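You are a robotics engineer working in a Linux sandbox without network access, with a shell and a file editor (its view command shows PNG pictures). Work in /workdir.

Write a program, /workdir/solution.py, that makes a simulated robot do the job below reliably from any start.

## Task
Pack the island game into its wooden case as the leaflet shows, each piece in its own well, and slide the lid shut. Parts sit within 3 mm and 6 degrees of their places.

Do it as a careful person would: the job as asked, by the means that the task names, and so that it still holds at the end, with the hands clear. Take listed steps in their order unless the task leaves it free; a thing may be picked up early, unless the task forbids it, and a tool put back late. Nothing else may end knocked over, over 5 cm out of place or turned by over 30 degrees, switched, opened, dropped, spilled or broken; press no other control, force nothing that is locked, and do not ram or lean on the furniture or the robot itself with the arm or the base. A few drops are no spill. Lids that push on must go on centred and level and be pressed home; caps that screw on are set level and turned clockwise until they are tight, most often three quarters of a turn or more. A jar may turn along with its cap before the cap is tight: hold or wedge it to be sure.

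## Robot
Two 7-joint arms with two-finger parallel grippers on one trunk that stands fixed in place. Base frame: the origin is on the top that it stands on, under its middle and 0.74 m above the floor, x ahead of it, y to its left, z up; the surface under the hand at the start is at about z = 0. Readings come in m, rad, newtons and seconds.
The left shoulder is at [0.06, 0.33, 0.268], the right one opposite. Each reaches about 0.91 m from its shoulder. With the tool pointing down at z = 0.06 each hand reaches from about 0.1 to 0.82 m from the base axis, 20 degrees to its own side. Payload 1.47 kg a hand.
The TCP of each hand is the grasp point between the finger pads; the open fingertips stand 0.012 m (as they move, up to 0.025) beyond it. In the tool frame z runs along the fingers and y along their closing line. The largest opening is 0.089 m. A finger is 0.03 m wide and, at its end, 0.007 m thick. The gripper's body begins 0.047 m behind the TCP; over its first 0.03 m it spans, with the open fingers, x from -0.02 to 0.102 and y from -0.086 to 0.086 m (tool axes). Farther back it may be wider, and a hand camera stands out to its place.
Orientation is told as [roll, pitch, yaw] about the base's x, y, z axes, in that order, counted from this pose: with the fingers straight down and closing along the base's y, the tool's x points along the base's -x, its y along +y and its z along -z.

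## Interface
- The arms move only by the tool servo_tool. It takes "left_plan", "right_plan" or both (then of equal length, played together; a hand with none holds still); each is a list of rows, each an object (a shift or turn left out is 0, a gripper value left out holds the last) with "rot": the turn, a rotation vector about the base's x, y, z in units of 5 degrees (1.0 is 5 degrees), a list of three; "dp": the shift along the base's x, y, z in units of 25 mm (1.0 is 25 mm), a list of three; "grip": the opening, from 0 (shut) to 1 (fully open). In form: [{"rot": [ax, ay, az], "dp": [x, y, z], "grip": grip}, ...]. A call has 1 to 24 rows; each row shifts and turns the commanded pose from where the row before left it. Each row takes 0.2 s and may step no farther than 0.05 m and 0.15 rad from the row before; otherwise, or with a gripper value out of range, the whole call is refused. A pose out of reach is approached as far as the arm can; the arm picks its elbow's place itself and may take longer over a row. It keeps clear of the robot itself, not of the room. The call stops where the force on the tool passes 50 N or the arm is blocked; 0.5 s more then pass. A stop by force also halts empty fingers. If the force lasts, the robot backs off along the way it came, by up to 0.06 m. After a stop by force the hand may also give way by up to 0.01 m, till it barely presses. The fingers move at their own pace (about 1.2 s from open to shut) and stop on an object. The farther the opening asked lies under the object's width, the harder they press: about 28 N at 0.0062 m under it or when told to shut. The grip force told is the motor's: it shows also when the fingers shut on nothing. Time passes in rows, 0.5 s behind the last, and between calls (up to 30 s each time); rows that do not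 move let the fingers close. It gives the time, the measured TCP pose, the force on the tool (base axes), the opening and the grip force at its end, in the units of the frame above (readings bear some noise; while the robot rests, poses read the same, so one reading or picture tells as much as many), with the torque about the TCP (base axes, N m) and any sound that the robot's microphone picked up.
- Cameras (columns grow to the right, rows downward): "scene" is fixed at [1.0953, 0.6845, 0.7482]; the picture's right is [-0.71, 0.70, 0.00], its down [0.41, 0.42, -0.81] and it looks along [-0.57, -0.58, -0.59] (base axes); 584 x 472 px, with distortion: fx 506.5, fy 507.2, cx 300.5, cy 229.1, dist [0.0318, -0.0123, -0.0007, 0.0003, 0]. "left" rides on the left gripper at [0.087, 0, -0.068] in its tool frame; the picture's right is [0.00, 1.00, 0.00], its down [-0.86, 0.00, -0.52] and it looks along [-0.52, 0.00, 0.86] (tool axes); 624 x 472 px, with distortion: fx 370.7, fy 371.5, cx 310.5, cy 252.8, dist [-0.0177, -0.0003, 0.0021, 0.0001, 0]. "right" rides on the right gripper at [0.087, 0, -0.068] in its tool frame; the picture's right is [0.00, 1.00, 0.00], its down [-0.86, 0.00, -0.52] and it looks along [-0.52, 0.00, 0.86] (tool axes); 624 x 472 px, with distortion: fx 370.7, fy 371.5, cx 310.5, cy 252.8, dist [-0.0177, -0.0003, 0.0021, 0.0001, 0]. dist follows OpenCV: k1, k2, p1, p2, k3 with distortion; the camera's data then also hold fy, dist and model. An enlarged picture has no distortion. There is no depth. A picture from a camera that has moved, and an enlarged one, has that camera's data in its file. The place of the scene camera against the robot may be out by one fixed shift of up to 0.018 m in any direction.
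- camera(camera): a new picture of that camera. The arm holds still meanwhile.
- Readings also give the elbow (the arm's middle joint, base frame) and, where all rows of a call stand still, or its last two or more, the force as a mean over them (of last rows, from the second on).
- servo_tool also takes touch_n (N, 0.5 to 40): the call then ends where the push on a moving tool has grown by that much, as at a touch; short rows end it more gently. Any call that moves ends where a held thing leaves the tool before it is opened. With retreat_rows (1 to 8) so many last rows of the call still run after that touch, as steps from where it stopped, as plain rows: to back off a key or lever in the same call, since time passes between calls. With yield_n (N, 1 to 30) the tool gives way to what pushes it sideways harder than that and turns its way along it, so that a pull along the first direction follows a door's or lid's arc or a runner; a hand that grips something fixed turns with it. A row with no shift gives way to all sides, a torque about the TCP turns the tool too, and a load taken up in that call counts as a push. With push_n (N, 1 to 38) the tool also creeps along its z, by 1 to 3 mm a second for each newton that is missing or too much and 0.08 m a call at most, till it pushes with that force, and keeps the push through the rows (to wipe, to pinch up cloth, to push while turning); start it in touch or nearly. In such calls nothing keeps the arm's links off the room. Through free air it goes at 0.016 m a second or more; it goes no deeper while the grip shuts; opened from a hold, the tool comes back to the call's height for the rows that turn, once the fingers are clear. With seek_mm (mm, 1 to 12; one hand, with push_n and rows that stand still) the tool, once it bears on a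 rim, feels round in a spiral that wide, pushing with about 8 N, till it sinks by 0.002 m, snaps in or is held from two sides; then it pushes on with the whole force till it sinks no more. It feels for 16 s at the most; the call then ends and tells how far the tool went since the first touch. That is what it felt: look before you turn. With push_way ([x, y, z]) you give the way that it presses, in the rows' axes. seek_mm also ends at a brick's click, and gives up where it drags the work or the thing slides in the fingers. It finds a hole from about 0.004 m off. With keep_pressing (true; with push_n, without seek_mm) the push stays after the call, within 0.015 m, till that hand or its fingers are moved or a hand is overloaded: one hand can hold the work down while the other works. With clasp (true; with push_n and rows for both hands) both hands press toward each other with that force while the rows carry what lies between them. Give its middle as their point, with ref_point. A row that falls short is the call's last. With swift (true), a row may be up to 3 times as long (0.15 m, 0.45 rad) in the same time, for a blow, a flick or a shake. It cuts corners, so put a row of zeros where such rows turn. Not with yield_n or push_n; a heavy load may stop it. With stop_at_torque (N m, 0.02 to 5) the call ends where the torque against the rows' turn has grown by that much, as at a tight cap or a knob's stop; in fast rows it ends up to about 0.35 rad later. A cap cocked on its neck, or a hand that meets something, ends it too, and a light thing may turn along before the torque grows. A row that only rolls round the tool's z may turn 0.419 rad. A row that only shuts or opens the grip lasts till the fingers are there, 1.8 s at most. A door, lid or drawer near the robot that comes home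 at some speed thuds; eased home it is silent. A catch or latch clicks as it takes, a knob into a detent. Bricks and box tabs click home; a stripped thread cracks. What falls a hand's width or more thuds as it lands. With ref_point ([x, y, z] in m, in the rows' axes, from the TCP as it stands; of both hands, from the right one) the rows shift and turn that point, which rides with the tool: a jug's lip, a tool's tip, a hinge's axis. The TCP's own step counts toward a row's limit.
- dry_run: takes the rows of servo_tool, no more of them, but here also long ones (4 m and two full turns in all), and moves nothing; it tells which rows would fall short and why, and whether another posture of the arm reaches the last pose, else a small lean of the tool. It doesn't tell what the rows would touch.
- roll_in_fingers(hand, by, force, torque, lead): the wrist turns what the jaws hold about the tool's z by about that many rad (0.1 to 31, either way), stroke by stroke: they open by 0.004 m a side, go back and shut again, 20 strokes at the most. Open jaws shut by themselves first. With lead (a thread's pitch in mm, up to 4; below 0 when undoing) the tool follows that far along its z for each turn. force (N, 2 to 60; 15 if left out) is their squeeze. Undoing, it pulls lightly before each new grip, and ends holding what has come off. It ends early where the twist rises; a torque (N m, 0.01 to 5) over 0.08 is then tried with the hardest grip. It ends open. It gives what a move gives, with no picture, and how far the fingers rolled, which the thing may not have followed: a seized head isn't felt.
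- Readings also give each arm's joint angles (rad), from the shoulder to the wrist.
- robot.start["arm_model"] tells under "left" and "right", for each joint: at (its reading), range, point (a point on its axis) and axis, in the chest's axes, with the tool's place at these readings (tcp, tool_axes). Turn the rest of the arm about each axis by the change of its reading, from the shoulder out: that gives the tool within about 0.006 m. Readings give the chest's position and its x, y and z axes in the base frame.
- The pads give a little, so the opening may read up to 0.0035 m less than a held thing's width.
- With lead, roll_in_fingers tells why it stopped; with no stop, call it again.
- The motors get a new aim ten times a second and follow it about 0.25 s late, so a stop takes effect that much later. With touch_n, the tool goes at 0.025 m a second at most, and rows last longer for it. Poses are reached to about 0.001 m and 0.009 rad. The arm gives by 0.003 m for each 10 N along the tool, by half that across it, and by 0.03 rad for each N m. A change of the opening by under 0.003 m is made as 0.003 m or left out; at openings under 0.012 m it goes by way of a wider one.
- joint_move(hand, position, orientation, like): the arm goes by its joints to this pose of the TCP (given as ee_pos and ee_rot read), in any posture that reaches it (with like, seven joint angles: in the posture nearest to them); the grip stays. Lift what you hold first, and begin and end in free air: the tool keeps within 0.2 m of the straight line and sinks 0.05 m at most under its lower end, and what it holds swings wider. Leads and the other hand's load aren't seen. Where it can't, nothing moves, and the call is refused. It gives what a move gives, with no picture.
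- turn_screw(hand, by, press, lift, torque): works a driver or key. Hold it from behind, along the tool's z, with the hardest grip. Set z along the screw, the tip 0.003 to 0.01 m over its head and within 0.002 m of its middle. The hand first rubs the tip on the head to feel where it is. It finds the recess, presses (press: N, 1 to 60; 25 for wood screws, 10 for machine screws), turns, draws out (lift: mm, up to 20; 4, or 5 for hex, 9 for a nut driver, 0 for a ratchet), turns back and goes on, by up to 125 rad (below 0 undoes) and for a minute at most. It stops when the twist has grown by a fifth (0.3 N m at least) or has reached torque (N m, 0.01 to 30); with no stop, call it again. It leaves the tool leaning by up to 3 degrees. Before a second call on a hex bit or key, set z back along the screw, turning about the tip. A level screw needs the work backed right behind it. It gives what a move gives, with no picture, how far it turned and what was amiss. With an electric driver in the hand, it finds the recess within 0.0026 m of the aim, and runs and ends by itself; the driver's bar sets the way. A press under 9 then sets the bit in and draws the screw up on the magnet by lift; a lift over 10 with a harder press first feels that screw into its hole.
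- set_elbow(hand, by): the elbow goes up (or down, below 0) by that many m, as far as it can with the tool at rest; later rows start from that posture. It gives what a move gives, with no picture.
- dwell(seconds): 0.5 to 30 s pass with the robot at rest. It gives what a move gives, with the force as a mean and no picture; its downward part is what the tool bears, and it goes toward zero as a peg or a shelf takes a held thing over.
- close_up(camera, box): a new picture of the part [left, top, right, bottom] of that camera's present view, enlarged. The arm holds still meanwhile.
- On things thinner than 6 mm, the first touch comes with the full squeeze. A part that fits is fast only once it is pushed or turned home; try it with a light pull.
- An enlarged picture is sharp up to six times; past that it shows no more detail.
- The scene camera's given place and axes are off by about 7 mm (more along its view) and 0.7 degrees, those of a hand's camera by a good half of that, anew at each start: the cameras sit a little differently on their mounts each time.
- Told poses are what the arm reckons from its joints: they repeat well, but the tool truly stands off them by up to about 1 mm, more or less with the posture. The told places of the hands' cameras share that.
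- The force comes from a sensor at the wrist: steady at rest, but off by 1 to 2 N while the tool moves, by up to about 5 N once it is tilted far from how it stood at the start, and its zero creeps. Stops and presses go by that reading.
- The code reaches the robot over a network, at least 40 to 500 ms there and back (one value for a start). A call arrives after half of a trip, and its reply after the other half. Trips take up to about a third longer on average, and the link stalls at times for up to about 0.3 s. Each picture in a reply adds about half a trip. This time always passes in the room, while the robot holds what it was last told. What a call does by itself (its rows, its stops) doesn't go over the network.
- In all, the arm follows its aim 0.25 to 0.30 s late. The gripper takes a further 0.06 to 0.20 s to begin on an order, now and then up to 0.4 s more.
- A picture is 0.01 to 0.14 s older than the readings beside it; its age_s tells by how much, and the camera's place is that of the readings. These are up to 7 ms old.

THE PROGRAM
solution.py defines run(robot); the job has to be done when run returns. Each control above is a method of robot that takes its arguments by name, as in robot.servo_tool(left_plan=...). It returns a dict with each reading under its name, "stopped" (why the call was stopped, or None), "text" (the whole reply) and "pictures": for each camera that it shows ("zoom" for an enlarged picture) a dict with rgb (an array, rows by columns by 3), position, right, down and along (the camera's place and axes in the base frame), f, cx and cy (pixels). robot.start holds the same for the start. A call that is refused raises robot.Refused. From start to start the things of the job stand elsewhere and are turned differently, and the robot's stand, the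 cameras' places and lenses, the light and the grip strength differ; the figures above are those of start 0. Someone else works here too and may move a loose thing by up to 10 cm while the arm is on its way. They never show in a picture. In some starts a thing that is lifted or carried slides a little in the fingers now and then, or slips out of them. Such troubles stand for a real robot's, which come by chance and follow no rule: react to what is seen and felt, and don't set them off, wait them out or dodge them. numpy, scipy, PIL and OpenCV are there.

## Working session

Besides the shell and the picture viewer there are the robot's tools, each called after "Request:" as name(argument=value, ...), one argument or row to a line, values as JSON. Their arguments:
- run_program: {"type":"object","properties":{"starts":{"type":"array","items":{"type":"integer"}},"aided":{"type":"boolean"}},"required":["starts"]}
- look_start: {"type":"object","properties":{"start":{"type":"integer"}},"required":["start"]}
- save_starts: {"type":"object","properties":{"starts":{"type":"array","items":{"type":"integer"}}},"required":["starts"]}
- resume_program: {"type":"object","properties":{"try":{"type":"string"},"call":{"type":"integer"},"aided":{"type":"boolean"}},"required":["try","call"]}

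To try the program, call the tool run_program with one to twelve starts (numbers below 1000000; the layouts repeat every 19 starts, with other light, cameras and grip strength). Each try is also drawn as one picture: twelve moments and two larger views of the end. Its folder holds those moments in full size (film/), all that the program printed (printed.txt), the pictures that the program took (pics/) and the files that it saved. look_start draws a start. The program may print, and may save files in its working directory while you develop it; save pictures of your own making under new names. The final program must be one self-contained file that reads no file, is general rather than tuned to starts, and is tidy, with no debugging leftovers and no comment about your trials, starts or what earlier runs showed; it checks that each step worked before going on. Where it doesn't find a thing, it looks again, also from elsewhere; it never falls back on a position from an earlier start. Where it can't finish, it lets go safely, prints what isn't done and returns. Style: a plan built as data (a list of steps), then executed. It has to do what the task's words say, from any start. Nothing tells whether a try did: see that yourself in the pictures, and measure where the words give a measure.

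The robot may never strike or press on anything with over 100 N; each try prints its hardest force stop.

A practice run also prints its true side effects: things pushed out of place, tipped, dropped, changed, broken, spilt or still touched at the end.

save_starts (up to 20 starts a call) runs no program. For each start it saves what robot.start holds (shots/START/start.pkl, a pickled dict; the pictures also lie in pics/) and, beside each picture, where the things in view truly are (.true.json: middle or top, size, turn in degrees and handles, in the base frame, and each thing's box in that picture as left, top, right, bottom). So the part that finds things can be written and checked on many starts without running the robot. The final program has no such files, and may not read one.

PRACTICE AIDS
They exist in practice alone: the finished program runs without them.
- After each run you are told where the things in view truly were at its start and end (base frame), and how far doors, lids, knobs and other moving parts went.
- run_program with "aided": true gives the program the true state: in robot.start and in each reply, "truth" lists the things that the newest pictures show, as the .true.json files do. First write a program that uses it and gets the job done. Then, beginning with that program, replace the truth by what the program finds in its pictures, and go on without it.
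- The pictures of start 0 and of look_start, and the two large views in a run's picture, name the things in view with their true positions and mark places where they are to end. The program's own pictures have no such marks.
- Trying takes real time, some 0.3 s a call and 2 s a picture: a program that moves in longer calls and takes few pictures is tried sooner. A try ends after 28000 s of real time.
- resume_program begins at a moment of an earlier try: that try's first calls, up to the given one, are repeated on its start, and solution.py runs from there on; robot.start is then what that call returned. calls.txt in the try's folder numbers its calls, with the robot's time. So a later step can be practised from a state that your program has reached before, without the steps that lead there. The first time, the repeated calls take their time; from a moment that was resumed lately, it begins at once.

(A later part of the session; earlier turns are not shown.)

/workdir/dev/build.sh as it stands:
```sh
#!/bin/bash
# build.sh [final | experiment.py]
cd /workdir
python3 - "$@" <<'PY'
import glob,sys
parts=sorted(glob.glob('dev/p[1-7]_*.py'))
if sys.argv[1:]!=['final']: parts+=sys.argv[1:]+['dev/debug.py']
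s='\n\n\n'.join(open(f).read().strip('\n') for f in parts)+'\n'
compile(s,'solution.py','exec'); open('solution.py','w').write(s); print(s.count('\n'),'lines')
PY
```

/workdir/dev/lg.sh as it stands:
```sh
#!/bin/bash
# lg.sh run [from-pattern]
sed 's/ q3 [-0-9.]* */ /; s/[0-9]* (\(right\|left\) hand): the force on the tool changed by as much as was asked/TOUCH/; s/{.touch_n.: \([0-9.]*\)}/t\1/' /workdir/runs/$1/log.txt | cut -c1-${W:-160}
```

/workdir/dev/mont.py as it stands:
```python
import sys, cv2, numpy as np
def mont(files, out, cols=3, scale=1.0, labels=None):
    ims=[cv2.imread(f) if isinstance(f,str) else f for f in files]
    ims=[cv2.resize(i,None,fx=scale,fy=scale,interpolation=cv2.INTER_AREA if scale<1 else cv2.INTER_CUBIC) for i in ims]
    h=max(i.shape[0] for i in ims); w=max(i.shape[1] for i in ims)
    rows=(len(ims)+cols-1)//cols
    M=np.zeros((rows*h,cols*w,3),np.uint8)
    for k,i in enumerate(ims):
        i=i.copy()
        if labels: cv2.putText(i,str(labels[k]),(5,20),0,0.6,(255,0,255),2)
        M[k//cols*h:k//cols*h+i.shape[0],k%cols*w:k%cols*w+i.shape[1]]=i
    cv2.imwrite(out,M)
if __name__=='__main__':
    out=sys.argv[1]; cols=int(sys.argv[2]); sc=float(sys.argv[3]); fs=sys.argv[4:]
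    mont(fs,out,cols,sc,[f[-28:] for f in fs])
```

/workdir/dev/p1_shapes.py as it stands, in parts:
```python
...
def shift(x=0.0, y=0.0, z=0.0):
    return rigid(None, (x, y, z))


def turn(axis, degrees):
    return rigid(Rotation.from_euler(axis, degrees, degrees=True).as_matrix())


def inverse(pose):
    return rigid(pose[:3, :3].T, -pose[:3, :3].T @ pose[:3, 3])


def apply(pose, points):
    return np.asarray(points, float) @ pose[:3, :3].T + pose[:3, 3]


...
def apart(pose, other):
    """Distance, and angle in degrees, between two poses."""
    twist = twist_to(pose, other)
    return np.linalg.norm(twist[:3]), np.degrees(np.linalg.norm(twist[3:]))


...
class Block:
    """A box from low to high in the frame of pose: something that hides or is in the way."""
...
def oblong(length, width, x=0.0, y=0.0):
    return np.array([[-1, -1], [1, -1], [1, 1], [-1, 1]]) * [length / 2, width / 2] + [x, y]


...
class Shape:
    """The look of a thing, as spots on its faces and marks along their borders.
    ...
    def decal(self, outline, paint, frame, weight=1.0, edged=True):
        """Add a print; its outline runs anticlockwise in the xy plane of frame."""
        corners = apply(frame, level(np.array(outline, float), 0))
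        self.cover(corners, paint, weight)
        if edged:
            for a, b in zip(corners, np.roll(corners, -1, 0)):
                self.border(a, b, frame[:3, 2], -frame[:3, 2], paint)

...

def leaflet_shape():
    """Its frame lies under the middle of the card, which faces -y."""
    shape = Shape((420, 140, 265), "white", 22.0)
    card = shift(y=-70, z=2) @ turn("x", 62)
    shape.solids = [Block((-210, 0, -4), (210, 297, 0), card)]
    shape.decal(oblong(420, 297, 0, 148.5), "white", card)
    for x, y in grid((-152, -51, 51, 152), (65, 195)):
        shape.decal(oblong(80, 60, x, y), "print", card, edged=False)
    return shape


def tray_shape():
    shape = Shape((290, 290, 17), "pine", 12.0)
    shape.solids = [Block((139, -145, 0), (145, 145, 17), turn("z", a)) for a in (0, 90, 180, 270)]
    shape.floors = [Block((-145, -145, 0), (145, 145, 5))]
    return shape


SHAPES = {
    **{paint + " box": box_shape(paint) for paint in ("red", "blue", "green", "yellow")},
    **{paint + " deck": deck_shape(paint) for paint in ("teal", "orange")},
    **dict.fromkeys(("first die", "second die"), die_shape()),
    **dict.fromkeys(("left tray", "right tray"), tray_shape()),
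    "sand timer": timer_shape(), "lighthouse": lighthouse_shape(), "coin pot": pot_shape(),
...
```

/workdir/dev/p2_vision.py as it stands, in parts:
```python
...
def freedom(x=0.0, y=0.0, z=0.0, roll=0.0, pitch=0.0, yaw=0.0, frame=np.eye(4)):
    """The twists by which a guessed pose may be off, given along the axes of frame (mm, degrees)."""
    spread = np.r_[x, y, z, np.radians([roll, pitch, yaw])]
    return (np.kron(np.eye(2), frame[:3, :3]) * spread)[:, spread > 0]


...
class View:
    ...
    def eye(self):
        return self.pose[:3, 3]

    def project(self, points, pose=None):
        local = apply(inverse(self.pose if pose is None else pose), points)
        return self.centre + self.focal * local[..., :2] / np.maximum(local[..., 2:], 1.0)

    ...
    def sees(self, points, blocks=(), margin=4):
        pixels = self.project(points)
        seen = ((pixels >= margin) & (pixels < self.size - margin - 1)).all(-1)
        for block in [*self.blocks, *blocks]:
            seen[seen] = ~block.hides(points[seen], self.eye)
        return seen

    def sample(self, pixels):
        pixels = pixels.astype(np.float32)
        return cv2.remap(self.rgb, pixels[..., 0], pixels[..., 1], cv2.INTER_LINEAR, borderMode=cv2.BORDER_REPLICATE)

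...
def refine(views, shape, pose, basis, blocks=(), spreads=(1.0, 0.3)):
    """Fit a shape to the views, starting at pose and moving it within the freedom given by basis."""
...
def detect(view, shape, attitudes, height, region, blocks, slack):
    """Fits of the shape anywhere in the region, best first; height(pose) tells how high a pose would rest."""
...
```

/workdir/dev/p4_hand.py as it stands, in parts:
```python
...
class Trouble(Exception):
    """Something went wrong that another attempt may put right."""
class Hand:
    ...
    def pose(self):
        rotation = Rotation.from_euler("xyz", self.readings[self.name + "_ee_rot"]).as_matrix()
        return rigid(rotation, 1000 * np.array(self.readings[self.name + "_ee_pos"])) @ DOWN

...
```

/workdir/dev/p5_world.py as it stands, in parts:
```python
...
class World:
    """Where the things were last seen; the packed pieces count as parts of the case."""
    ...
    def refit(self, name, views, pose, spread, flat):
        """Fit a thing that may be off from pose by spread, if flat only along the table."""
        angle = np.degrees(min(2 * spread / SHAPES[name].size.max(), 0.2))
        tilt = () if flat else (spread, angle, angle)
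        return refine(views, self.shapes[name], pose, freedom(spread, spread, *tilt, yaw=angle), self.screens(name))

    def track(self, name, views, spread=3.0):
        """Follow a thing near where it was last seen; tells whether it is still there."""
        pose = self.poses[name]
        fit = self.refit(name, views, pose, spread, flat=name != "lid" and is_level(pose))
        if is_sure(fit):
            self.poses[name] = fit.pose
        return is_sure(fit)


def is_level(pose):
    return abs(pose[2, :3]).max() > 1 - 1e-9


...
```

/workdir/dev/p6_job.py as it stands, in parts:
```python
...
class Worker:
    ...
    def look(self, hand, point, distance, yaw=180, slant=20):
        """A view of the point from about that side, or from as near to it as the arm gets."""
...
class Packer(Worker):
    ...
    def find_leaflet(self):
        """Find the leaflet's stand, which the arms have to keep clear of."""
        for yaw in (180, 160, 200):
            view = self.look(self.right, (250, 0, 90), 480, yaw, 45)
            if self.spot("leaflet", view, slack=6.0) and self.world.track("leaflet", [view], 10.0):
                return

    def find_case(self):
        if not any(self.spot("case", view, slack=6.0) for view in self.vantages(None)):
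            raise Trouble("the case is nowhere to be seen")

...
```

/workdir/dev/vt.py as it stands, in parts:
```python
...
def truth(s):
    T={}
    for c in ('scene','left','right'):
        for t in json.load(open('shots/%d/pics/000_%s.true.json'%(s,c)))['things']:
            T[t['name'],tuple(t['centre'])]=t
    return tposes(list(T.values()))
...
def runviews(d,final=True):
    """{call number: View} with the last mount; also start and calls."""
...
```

View /workdir/dev/m.png

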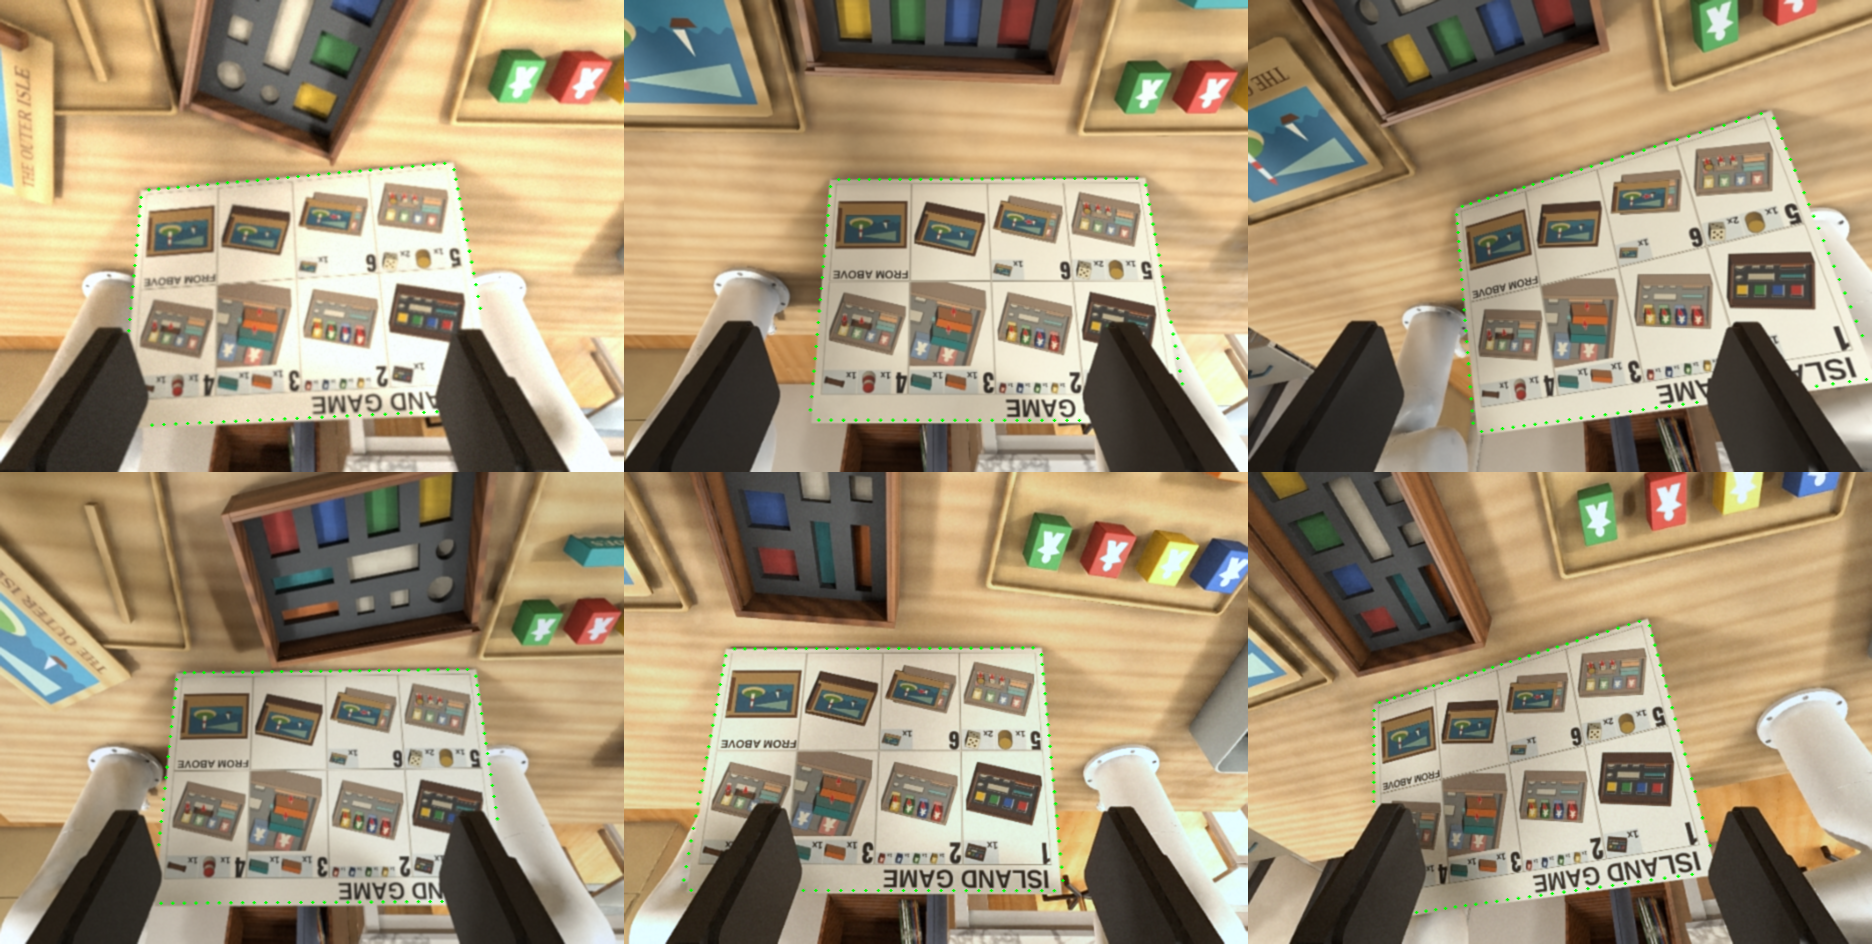

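```bash
cd /workdir && cat > dev/t24.py <<'E'
from vt import *
ims=[]
# free-fit the card plane: x,y,yaw per start + shared (tilt, z0, height, width)
data=[]
for d,s in (('007_start0',0),('008_start1',1),('007_start9',9),('008_start2',2)):
    V,start,calls=runviews('runs/'+d); T=truth(s)
    vs=[V[n] for n in (11,13,15) if n in V and V[n].sees(np.array([[200,T['leaflet'][1,3],200.]]))[0] and V[n].eye[2]>350 and abs(V[n].eye[1])<200]
    data.append((vs,T['leaflet']))
def mk(tilt,z0,h,w=420,y0=-70):
    sh=Shape((420,140,265),'white',22.)
    sh.card=shift(y=y0,z=z0)@turn('x',tilt); sh.decal(oblong(w,h,0,h/2),'white',sh.card); return sh
for tilt in (60,62,64,65):
  for z0 in (2,6,10):
    for h in (289,293,297):
        sh=mk(tilt,z0,h)
        e=[refine(vs,sh,p,freedom(6,6,0,yaw=1)).edges for vs,p in data]
        if np.mean(e)>.7: print(tilt,z0,h,np.round(e,2))
E
python3 dev/t24.py
```

```text
60 6 289 [0.75 0.76 0.77 0.76]
60 6 293 [0.78 0.77 0.79 0.78]
60 6 297 [0.74 0.72 0.71 0.74]
60 10 293 [0.79 0.88 0.71 0.89]
60 10 297 [0.76 0.77 0.8  0.75]
62 2 293 [0.73 0.66 0.72 0.72]
62 6 297 [0.77 0.68 0.74 0.76]
```

```bash
cd /workdir && cat >> dev/t24.py <<'E'
print()
R=[]
for tilt in (59,60,61):
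  for z0 in (7,8,9,10,11,12):
    for h in (291,292,293,294,295,296,297):
      for w in (416,418,420):
        sh=mk(tilt,z0,h,w)
        F=[refine(vs,sh,p,freedom(6,6,0,yaw=1),spreads=(.7,)) for vs,p in data]
        R.append((np.mean([f.edges for f in F]),tilt,z0,h,w,F))
R.sort(key=lambda r:-r[0])
for r in R[:6]: print(r[:5],[round(f.edges,2) for f in r[5]],[(inverse(p)@f.pose)[:2,3].round(1) for f,(vs,p) in zip(r[5],data)])
r=R[0]; sh=mk(*r[1:5]); ims=[]
for (vs,p),f in list(zip(data,r[5]))[1::2]:
    X,Y=np.meshgrid(np.arange(-220,220,.5),np.arange(305,-10,-.5))
    im=vs[0].sample(vs[0].project(apply(f.pose@sh.card,np.stack([X,Y,0*X],-1)))).clip(0,255).astype('u1')[:,:,::-1].copy()
    for x in range(-200,201,50): cv2.putText(im,str(x),(2*(x+220),625),0,.4,(255,0,0)); cv2.line(im,(2*(x+220),610),(2*(x+220),630),(255,0,0))
    for y in range(0,301,50): cv2.putText(im,str(y),(0,2*(305-y)),0,.4,(255,0,0)); cv2.line(im,(0,2*(305-y)),(20,2*(305-y)),(255,0,0))
    ims.append(im)
cv2.imwrite('dev/m.png',np.hstack(ims))
E
sed -i 's/^for tilt in (60,62,64,65):/for tilt in ():/' dev/t24.py; time python3 dev/t24.py
```

```text
(np.float64(0.9357178210699589), 60, 9, 297, 416) [np.float64(0.94), np.float64(0.89), np.float64(0.97), np.float64(0.95)] [array([-1.3, -3.2]), array([ 1.5, -3.1]), array([ 0.3, -2.2]), array([-0.4, -4.1])]
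(np.float64(0.908834663683392), 59, 10, 297, 418) [np.float64(0.86), np.float64(0.93), np.float64(0.95), np.float64(0.9)] [array([-0.4, -3.7]), array([ 1.4, -3.6]), array([ 0.4, -2.7]), array([ 0.3, -4.6])]
(np.float64(0.9081640957704358), 60, 10, 296, 416) [np.float64(0.95), np.float64(0.85), np.float64(0.95), np.float64(0.89)] [array([-1.1, -3.7]), array([ 1.4, -3.5]), array([ 0.3, -2.7]), array([-0.5, -4.5])]
(np.float64(0.9071235994525627), 59, 10, 297, 416) [np.float64(0.94), np.float64(0.89), np.float64(0.9), np.float64(0.9)] [array([-1.2, -3.8]), array([ 2.1, -3.8]), array([ 0.4, -2.9]), array([-0.6, -4.6])]
(np.float64(0.902593310583478), 60, 8, 297, 418) [np.float64(0.93), np.float64(0.89), np.float64(0.87), np.float64(0.93)] [array([-0.9, -2.3]), array([ 1.2, -2.1]), array([ 0.2, -1.3]), array([ 0.2, -3.2])]
(np.float64(0.898001827890353), 59, 11, 296, 416) [np.float64(0.92), np.float64(0.88), np.float64(0.88), np.float64(0.9)] [array([-1. , -4.3]), array([ 2.1, -4. ]), array([ 0.4, -3.6]), array([-0.5, -5.2])]
real	1m49.987s
user	1m4.407s
sys	0m1.036s
```

View /workdir/dev/m.png

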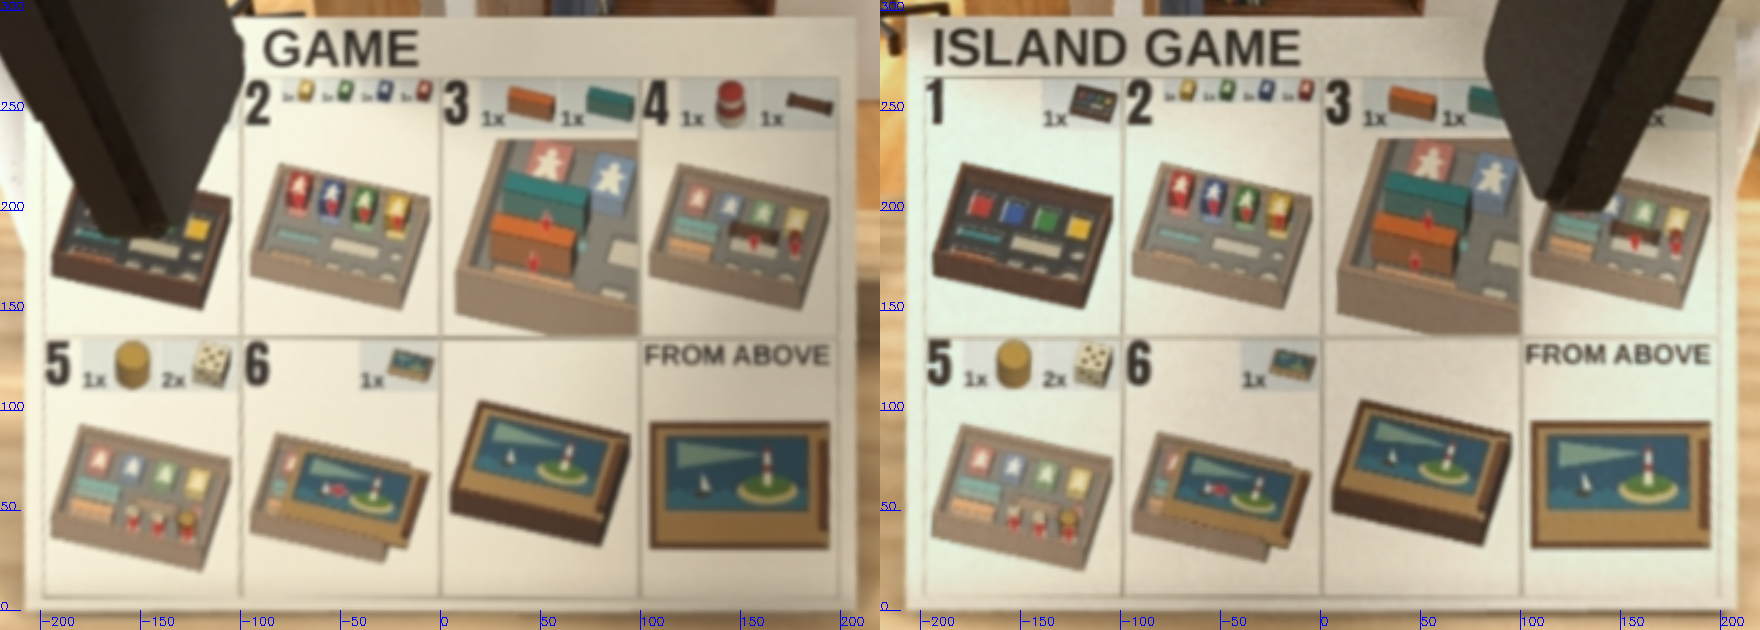

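```bash
cd /workdir && python3 - <<'E'
import re
s=open('dev/p1_shapes.py').read()
a=s.index('def leaflet_shape'); b=s.index('def tray_shape')
s=s[:a]+'''def leaflet_shape():
    """Its frame lies under the middle of the card, which faces -y."""
    shape = Shape((416, 150, 266), "white", 22.0)
    card = shift(y=-73, z=9) @ turn("x", 60)
    shape.solids = [Block((-210, -8, -4), (210, 297, 0), card)]
    shape.decal(oblong(416, 297, 0, 148.5), "white", card)
    drawing = np.array([(-45, -21), (30.5, -37), (45, 4), (45, 19.5), (-31, 36.5), (-45, -10.5)])
    for middle in ((-148.5, 187), (-49, 187), (150, 187), (-148.5, 56.5), (50.5, 69)):
        shape.decal(drawing + middle, "print", card)
    shape.decal(oblong(90, 63.5, 150, 63), "print", card)
    for middle in ((57, 188), (-49, 55)):
        shape.decal(oblong(76, 54, *middle), "print", card, edged=False)
    return shape


'''+s[b:]
open('dev/p1_shapes.py','w').write(s)
E
cat > dev/t23.py <<'E'
from vt import *
for d,s in (('007_start0',0),('007_start1',1),('008_start1',1),('007_start9',9),('008_start2',2)):
    V,start,calls=runviews('runs/'+d); T=truth(s); W=World()
    for n in (11,13,15):
        if n not in V or not(V[n].eye[2]>350 and abs(V[n].eye[1])<200): continue
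        v=V[n]; v.pose=v.told; t=time.time()
        D=W.detect('leaflet',v,slack=6.)
        F=[W.refit('leaflet',[v],f.pose@shift(k),8.,False) for f in D[:3] for k in (-100,0,100)]
        F.sort(key=merit,reverse=True)
        print(d,n,'%.1fs'%(time.time()-t),['%.0f:%.2f/%.2f'%(apart(f.pose,T['leaflet'])[0],f.edges,f.paint) for f in D[:3]],['%.0f:%.2f/%.2f'%(apart(f.pose,T['leaflet'])[0],f.edges,f.paint) for f in F[:3]])
E
python3 dev/t23.py
```

```text
007_start0 11 1.7s ['7:0.95/0.78', '214:0.28/0.66', '87:0.27/0.55'] ['7:0.96/0.78', '105:0.47/0.69', '96:0.43/0.64']
007_start1 11 2.0s ['80:0.44/0.65', '112:0.30/0.66', '85:0.26/0.62'] ['12:0.96/0.84', '74:0.43/0.71', '28:0.42/0.70']
007_start1 13 1.9s ['11:0.96/0.86', '265:0.31/0.61', '158:0.24/0.68'] ['12:0.97/0.85', '107:0.49/0.74', '94:0.46/0.74']
007_start1 15 1.9s ['12:0.99/0.84', '157:0.32/0.65', '77:0.33/0.62'] ['12:0.99/0.85', '99:0.49/0.73', '104:0.46/0.73']
008_start1 11 1.8s ['74:0.42/0.72', '112:0.30/0.65', '135:0.30/0.60'] ['12:0.97/0.84', '74:0.43/0.71', '111:0.31/0.64']
008_start1 13 1.9s ['145:0.28/0.68', '274:0.27/0.67', '160:0.25/0.64'] ['274:0.33/0.66', '366:0.30/0.67', '215:0.28/0.68']
008_start1 15 2.2s ['12:0.98/0.85', '150:0.34/0.62', '72:0.30/0.58'] ['12:0.99/0.85', '99:0.49/0.73', '102:0.46/0.74']
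007_start9 11 1.3s ['6:0.97/0.84', '271:0.25/0.72', '187:0.28/0.66'] ['6:0.97/0.85', '102:0.48/0.79', '94:0.42/0.75']
008_start2 11 1.7s ['24:0.38/0.67', '137:0.33/0.58', '113:0.33/0.57'] ['8:0.97/0.77', '109:0.50/0.63', '97:0.42/0.65']
008_start2 13 1.6s ['8:0.97/0.84', '168:0.36/0.66', '141:0.31/0.67'] ['8:0.97/0.84', '92:0.51/0.72', '104:0.47/0.72']
008_start2 15 1.1s ['75:0.36/0.60', '642:0.30/0.58', '86:0.34/0.52'] ['101:0.58/0.76', '741:0.41/0.81', '176:0.47/0.88']
```

```bash
cd /workdir && python3 - <<'E'
s=open('dev/p6_job.py').read()
a=s.index('        for yaw in (180, 160, 200):\n            view = self.look(self.right, (250'); b=s.index('    def find_case')
s=s[:a]+'''        for yaw in (180, 160, 200, 140, 220):
            view = self.look(self.right, (250, 0, 90), 480, yaw, 45)
            fits = [self.world.refit("leaflet", [view], fit.pose @ shift(100 * panels), 8.0, False)
                    for fit in self.world.detect("leaflet", view, slack=6.0)[:3] for panels in (-1, 0, 1)]
            if fits and max(fits, key=merit).edges > 0.72:
                self.poses["leaflet"] = max(fits, key=merit).pose
                return
        raise Trouble("the leaflet is nowhere to be seen")

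'''+s[b:]
open('dev/p6_job.py','w').write(s)
E
dev/build.sh
```

```text
1787 lines
```

Request:
run_program(
  starts=[1,4],
  aided=true,
)

```text
start 1: the program ran to its end; ended at 567 s after 309 calls; force stops 0; side effects: none; picture: runs/012_start1/film.png
truly, at the start (base frame, m): game case middle [0.532, -0.003, 0.032], turned 88.0 degrees; player box middle [0.424, -0.283, 0.023], turned 90.0 degrees; player box middle [0.424, -0.413, 0.023], turned 90.0 degrees; player box middle [0.424, -0.218, 0.023], turned 90.0 degrees; player box middle [0.424, -0.348, 0.023], turned 90.0 degrees; card deck middle [0.509, -0.258, 0.027], turned 90.0 degrees; card deck middle [0.509, -0.373, 0.027], turned 90.0 degrees; sand timer middle [0.594, -0.38, 0.017], turned -180.0 degrees; game die middle [0.594, -0.282, 0.015], turned 90.0 degrees; game die middle [0.617, 0.293, 0.015], turned 89.0 degrees; coin pot middle [0.615, 0.213, 0.022], turned 89.0 degrees; lighthouse pawn middle [0.594, -0.217, 0.026], turned 90.0 degrees; sliding lid middle [0.475, 0.296, 0.028], turned 89.0 degrees; island game tray middle [0.517, 0.295, 0.009], turned 89.0 degrees; island game leaflet middle [0.202, -0.069, 0.133], turned 90.0 degrees; island game tray middle [0.509, -0.313, 0.008], turned 90.0 degrees
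truly, at the end (base frame, m): game case middle [0.535, 0.002, 0.032], turned 87.0 degrees; sliding lid middle [0.535, 0.006, 0.064], turned 87.0 degrees; island game tray middle [0.509, -0.313, 0.008], turned 90.0 degrees; island game tray middle [0.517, 0.295, 0.009], turned 89.0 degrees; green shorts middle [0.286, -0.612, 0.036], its own corners (two of the hem, then the upper outer ends) [[0.246, -0.66, 0.005], [0.356, -0.64, 0.005], [0.373, -0.663, 0.03], [0.243, -0.703, 0.009]], the middle of its top edge [0.371, -0.62, 0.049], 19% lying open; clothes basket middle [0.295, -0.61, 0.043], turned 90.0 degrees
Trying to put the sand timer into its well: the sand timer has moved.
The game is packed and the lid is shut. cpu 98

start 4: the program ran to its end; ended at 560 s after 323 calls; force stops 0; side effects: none; picture: runs/012_start4/film.png
truly, at the start (base frame, m): game case middle [0.491, 0.098, 0.032], turned 89.0 degrees; player box middle [0.43, -0.185, 0.023], turned 90.0 degrees; player box middle [0.43, -0.315, 0.023], turned 90.0 degrees; player box middle [0.43, -0.12, 0.023], turned 90.0 degrees; player box middle [0.43, -0.25, 0.023], turned 90.0 degrees; card deck middle [0.515, -0.16, 0.027], turned 90.0 degrees; card deck middle [0.515, -0.275, 0.027], turned 90.0 degrees; sand timer middle [0.6, -0.282, 0.017], turned -180.0 degrees; game die middle [0.6, -0.185, 0.015], turned 90.0 degrees; game die middle [0.619, 0.455, 0.015], turned 97.0 degrees; coin pot middle [0.628, 0.376, 0.022], turned 97.0 degrees; lighthouse pawn middle [0.6, -0.12, 0.026], turned 90.0 degrees; sliding lid middle [0.44, 0.556, 0.027], turned -133.0 degrees; island game leaflet middle [0.201, -0.038, 0.133], turned 90.0 degrees; island game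 tray middle [0.519, 0.444, 0.009], turned 97.0 degrees; island game tray middle [0.515, -0.215, 0.008], turned 90.0 degrees
truly, at the end (base frame, m): game case middle [0.483, 0.064, 0.032], turned 89.0 degrees; sliding lid middle [0.483, 0.068, 0.064], turned 89.0 degrees; island game tray middle [0.519, 0.444, 0.009], turned 97.0 degrees; green shorts middle [0.286, -0.512, 0.036], its own corners (two of the hem, then the upper outer ends) [[0.246, -0.56, 0.005], [0.356, -0.54, 0.005], [0.373, -0.563, 0.03], [0.243, -0.603, 0.009]], the middle of its top edge [0.371, -0.52, 0.049], 19% lying open; clothes basket middle [0.295, -0.51, 0.043], turned 90.0 degrees; island game tray middle [0.515, -0.215, 0.008], turned 90.0 degrees
The game is packed and the lid is shut. cpu 100
```

View /workdir/runs/012_start1/film.png

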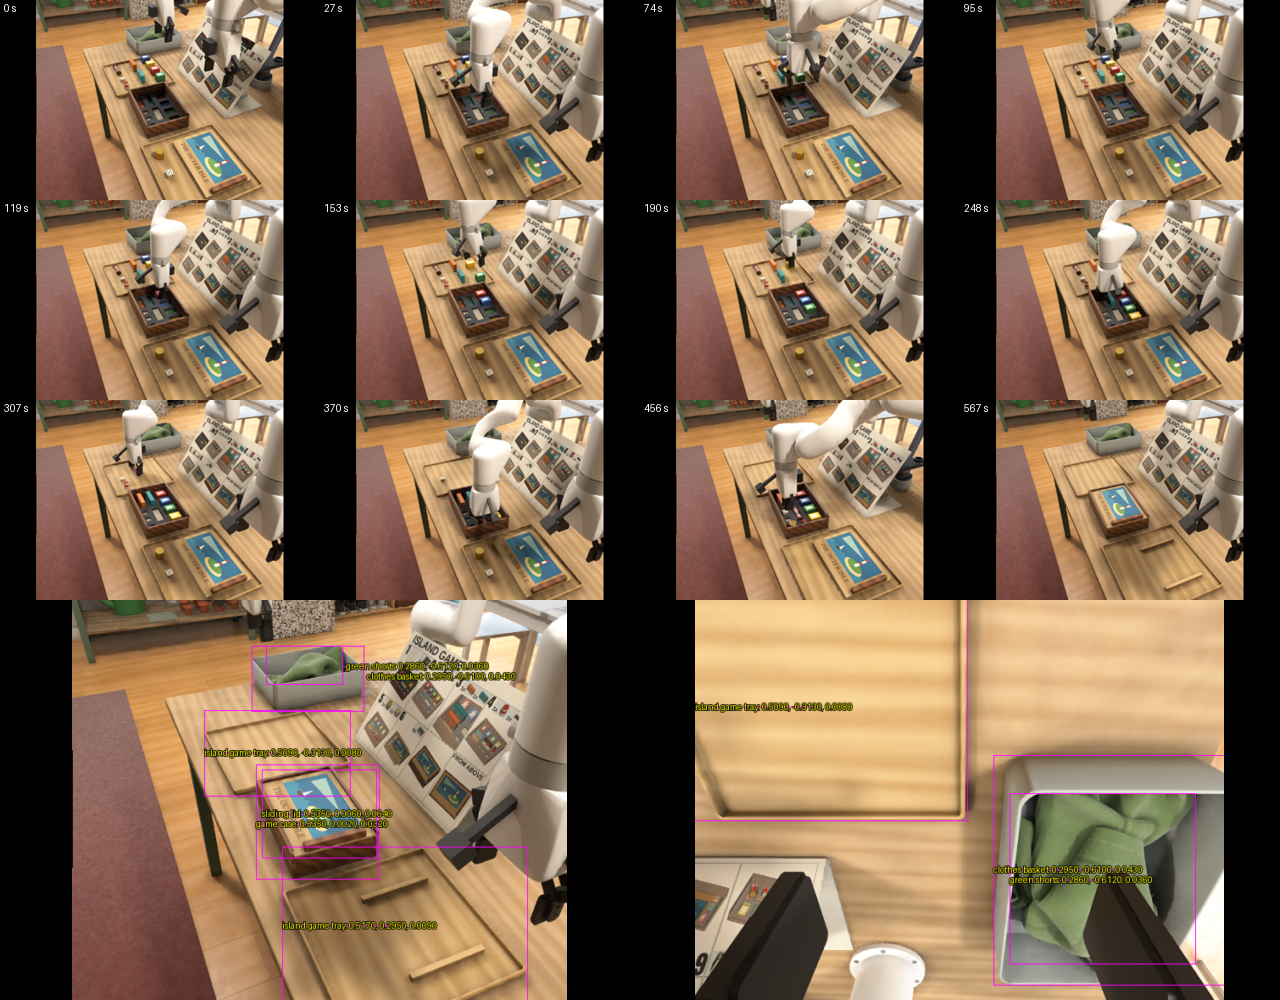

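```bash
cd /workdir && dev/build.sh final && cp solution.py dev/final_v1.py && dev/build.sh; W=200 dev/lg.sh 012_start1 | awk '/> pack sand timer/,/> pack lighthouse/' | head -90
```

```text
1697 lines
1787 lines
> pack sand timer
 > glance sand timer
  #149 t283 r j (627.1 -365.8 125.0 y-160.0 l6.9) F -0.2 -0.2 -0.3 T 0.03 -0.03 -0.01 g88.9/0 
  > follow sand timer V150
   refit sand timer [V150] (594.1 -379.8 17.0 y-89.8 l0.0) 3.00 => (594.7 -380.0 17.0 y-90.1 l0.0) e0.71 p0.94 s1.00 m0.79
  < follow True
  refit first die [V150] (594.3 -281.9 15.0 y-179.7 l0.0) 3.00 => (594.5 -282.6 15.0 y179.9 l0.0) e0.79 p0.66 s1.00 m0.75
 < glance True
 choose_grip => [[(-0.0 -13.9 8.0 y90.0 l60.0) 75 89.00] (540.4 25.0 22.8 y87.4 l60.0)]
 > take right sand timer [(-0.0 -13.9 8.0 y90.0 l60.0) 75 89.00]
  #151 t288 r j (594.9 -379.3 100.4 y-179.9 l0.1) F -0.2 -0.1 -0.2 T 0.01 -0.03 0.0 g88.9/0 
  #152 t289 r s (594.6 -379.8 100.3 y-179.9 l0.1) F -0.3 0.0 -0.2 T 0.0 -0.04 0.0 g88.9/0 
  > follow sand timer V153
   refit sand timer [V153] (594.7 -380.0 17.0 y89.9 l60.0) 3.00 => (593.9 -379.8 15.9 y90.8 l59.6) e0.75 p0.93 s0.98 m0.81
  < follow True
  #154 t290 r s (594.4 -379.4 92.2 y-179.2 l1.3) F -0.3 0.0 -0.1 T 0.0 -0.06 0.0 g88.9/0 
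  #155 t293 r s (594.0 -378.7 32.0 y-179.2 l1.2) F -0.1 0.0 -0.2 T -0.01 -0.02 0.0 g88.9/0 t5 
  refit sand timer [V156] (593.9 -379.8 15.9 y90.8 l59.6) 1.50 => (593.6 -381.2 16.8 y91.1 l59.3) e0.11 p0.00 s1.00 m0.08
Trying to put the sand timer into its well: the sand timer has moved.
> let_go 
> pack sand timer
 > glance sand timer
  #157 t295 r s (594.4 -378.3 89.0 y-179.2 l1.3) F -0.2 0.0 -0.4 T 0.0 -0.03 -0.01 g88.9/0 
  #158 t296 r j (626.7 -367.8 123.5 y-160.1 l6.9) F -0.3 -0.3 -0.2 T 0.03 -0.04 0.0 g88.9/0 
  > follow sand timer V159
   refit sand timer [V159] (593.9 -379.8 15.9 y90.8 l59.6) 3.00 => (592.3 -379.3 16.9 y89.5 l60.0) e0.04 p0.00 s0.98 m0.03
   > spot sand timer V159
    detect sand timer V159 => [(509.3 -331.5 17.0 y-84.4 l0.0) e0.72 p0.86 s0.88 m0.77 (509.3 -331.5 17.0 y95.6 l0.0) e0.72 p0.86 s0.88 m0.77 (512.7 -330.5 17.0 y-65.1 l0.0) e0.43 p0.61 s0.86 m0.49 (5
   < spot True
  < follow False
  refit first die [V159] (594.5 -282.6 15.0 y179.9 l0.0) 3.00 => (594.3 -282.6 15.0 y-180.0 l0.0) e0.79 p0.66 s1.00 m0.74
 < glance False
 choose_grip => [[(0.0 13.9 -8.0 y90.0 l60.0) 75 89.00] (540.4 25.0 22.8 y-92.6 l60.0)]
 > take right sand timer [(0.0 13.9 -8.0 y90.0 l60.0) 75 89.00]
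  #160 t302 r j (509.3 -331.2 99.7 y-174.5 l0.3) F 0.0 0.0 -0.6 T -0.01 0.0 -0.01 g88.9/0 
  #161 t303 r s (509.4 -331.2 99.6 y-174.5 l0.2) F -0.1 -0.1 -0.3 T 0.02 -0.01 0.0 g88.9/0 
  > follow sand timer V162
   refit sand timer [V162] (509.3 -331.5 17.0 y-84.4 l60.0) 3.00 => (508.9 -331.7 15.8 y95.1 l120.4) e0.75 p0.92 s0.98 m0.81
  < follow True
  #163 t304 r s (509.4 -332.1 91.2 y-175.0 l1.0) F -0.2 0.0 -0.2 T -0.01 -0.03 0.0 g88.9/0 
  #164 t307 r s (509.0 -332.0 31.8 y-175.0 l1.0) F -0.1 0.0 -0.4 T -0.01 -0.01 0.0 g88.9/0 t5 
  refit sand timer [V165] (508.9 -331.7 15.8 y-86.1 l59.6) 1.50 => (508.6 -332.0 16.1 y95.5 l119.8) e0.75 p0.76 s1.00 m0.76
  #166 t310 r s (509.2 -332.2 32.1 y-175.0 l1.0) F -0.1 -0.3 0.2 T 0.04 -0.01 -0.01 g75.2/17 
 > insert right (0.0 0.0 0.0 y-180.0 l60.0)
  > hover right (540.4 25.0 22.8 y-92.6 l60.0)
   #167 t311 r s (509.0 -332.1 110.3 y-175.0 l1.0) F 0.0 0.2 -0.3 T -0.02 0.0 0.0 g75.2/17 
   #168 t314 r j (541.1 23.4 109.9 y177.3 l0.2) F -0.2 -0.1 -0.4 T 0.01 -0.04 0.0 g75.2/16 
   > measure_load right V169
    refine [V169] (540.4 23.4 93.9 y-92.7 l59.8) => (540.5 23.5 93.9 y87.3 l120.2) e0.74 p0.89 s1.00 m0.79
    refine [V169] (540.4 23.4 93.9 y-92.7 l59.8) => (540.5 23.5 93.7 y87.3 l118.6) e0.75 p0.89 s1.00 m0.80
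  < hover V169
  > follow case V169
   refit case [V169] (534.3 1.2 0.0 y87.4 l0.0) 3.00 => (534.3 1.6 0.0 y87.4 l0.0) e0.87 p0.93 s0.70 m0.89
  < follow True
  #170 t316 r s (540.7 25.4 103.9 y177.4 l0.2) F -0.4 -0.2 -0.6 T 0.02 -0.06 0.0 g75.2/17 
  #171 t319 r s (541.2 25.4 51.3 y177.3 l0.2) F -0.4 0.0 -0.4 T 0.0 -0.07 0.0 g75.2/16 t4 
  #172 t321 r s (541.5 25.5 38.6 y177.3 l0.2) F -0.6 -0.3 0.4 T 0.04 -0.06 0.01 g75.2/17 t3 TOUCH
 < insert True
 > release right 3.50
  #173 t323 r s (541.5 25.5 38.6 y177.3 l0.2) F -0.3 0.1 -0.2 T 0.0 -0.03 0.0 g78.3/0 
 #174 t324 r s (540.1 25.1 91.9 y177.3 l0.2) F -0.3 -0.2 -0.4 T 0.03 -0.06 -0.01 g78.3/0 
 #175 t325 r s (540.2 25.3 91.9 y177.3 l0.2) F -0.3 -0.1 -0.3 T 0.02 -0.06 -0.01 g88.9/0 
 refit case [V176] (534.3 1.6 0.0 y87.4 l0.0) 3.00 => (534.5 1.7 0.0 y87.4 l0.0) e0.92 p0.91 s0.54 m0.92
  refine [V176] (540.6 25.4 22.8 y87.4 l0.0) => (541.1 25.7 22.3 y87.1 l1.7) e0.76 p0.95 s0.89 m0.82
 shows_seated sand timer [V176] => True
> pack lighthouse
```

```bash
cd /workdir && python3 - <<'E'
s=open('dev/p5_world.py').read()
s=s.replace('''        fit = self.refit(name, views, pose, spread, flat=name != "lid" and is_level(pose))
''','''        flat = name != "lid" and any(is_level(pose @ twin) for twin in SHAPES[name].twins)
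        fit = self.refit(name, views, pose, spread, flat)
''')
open('dev/p5_world.py','w').write(s)
E
dev/build.sh
```

```text
1788 lines
```

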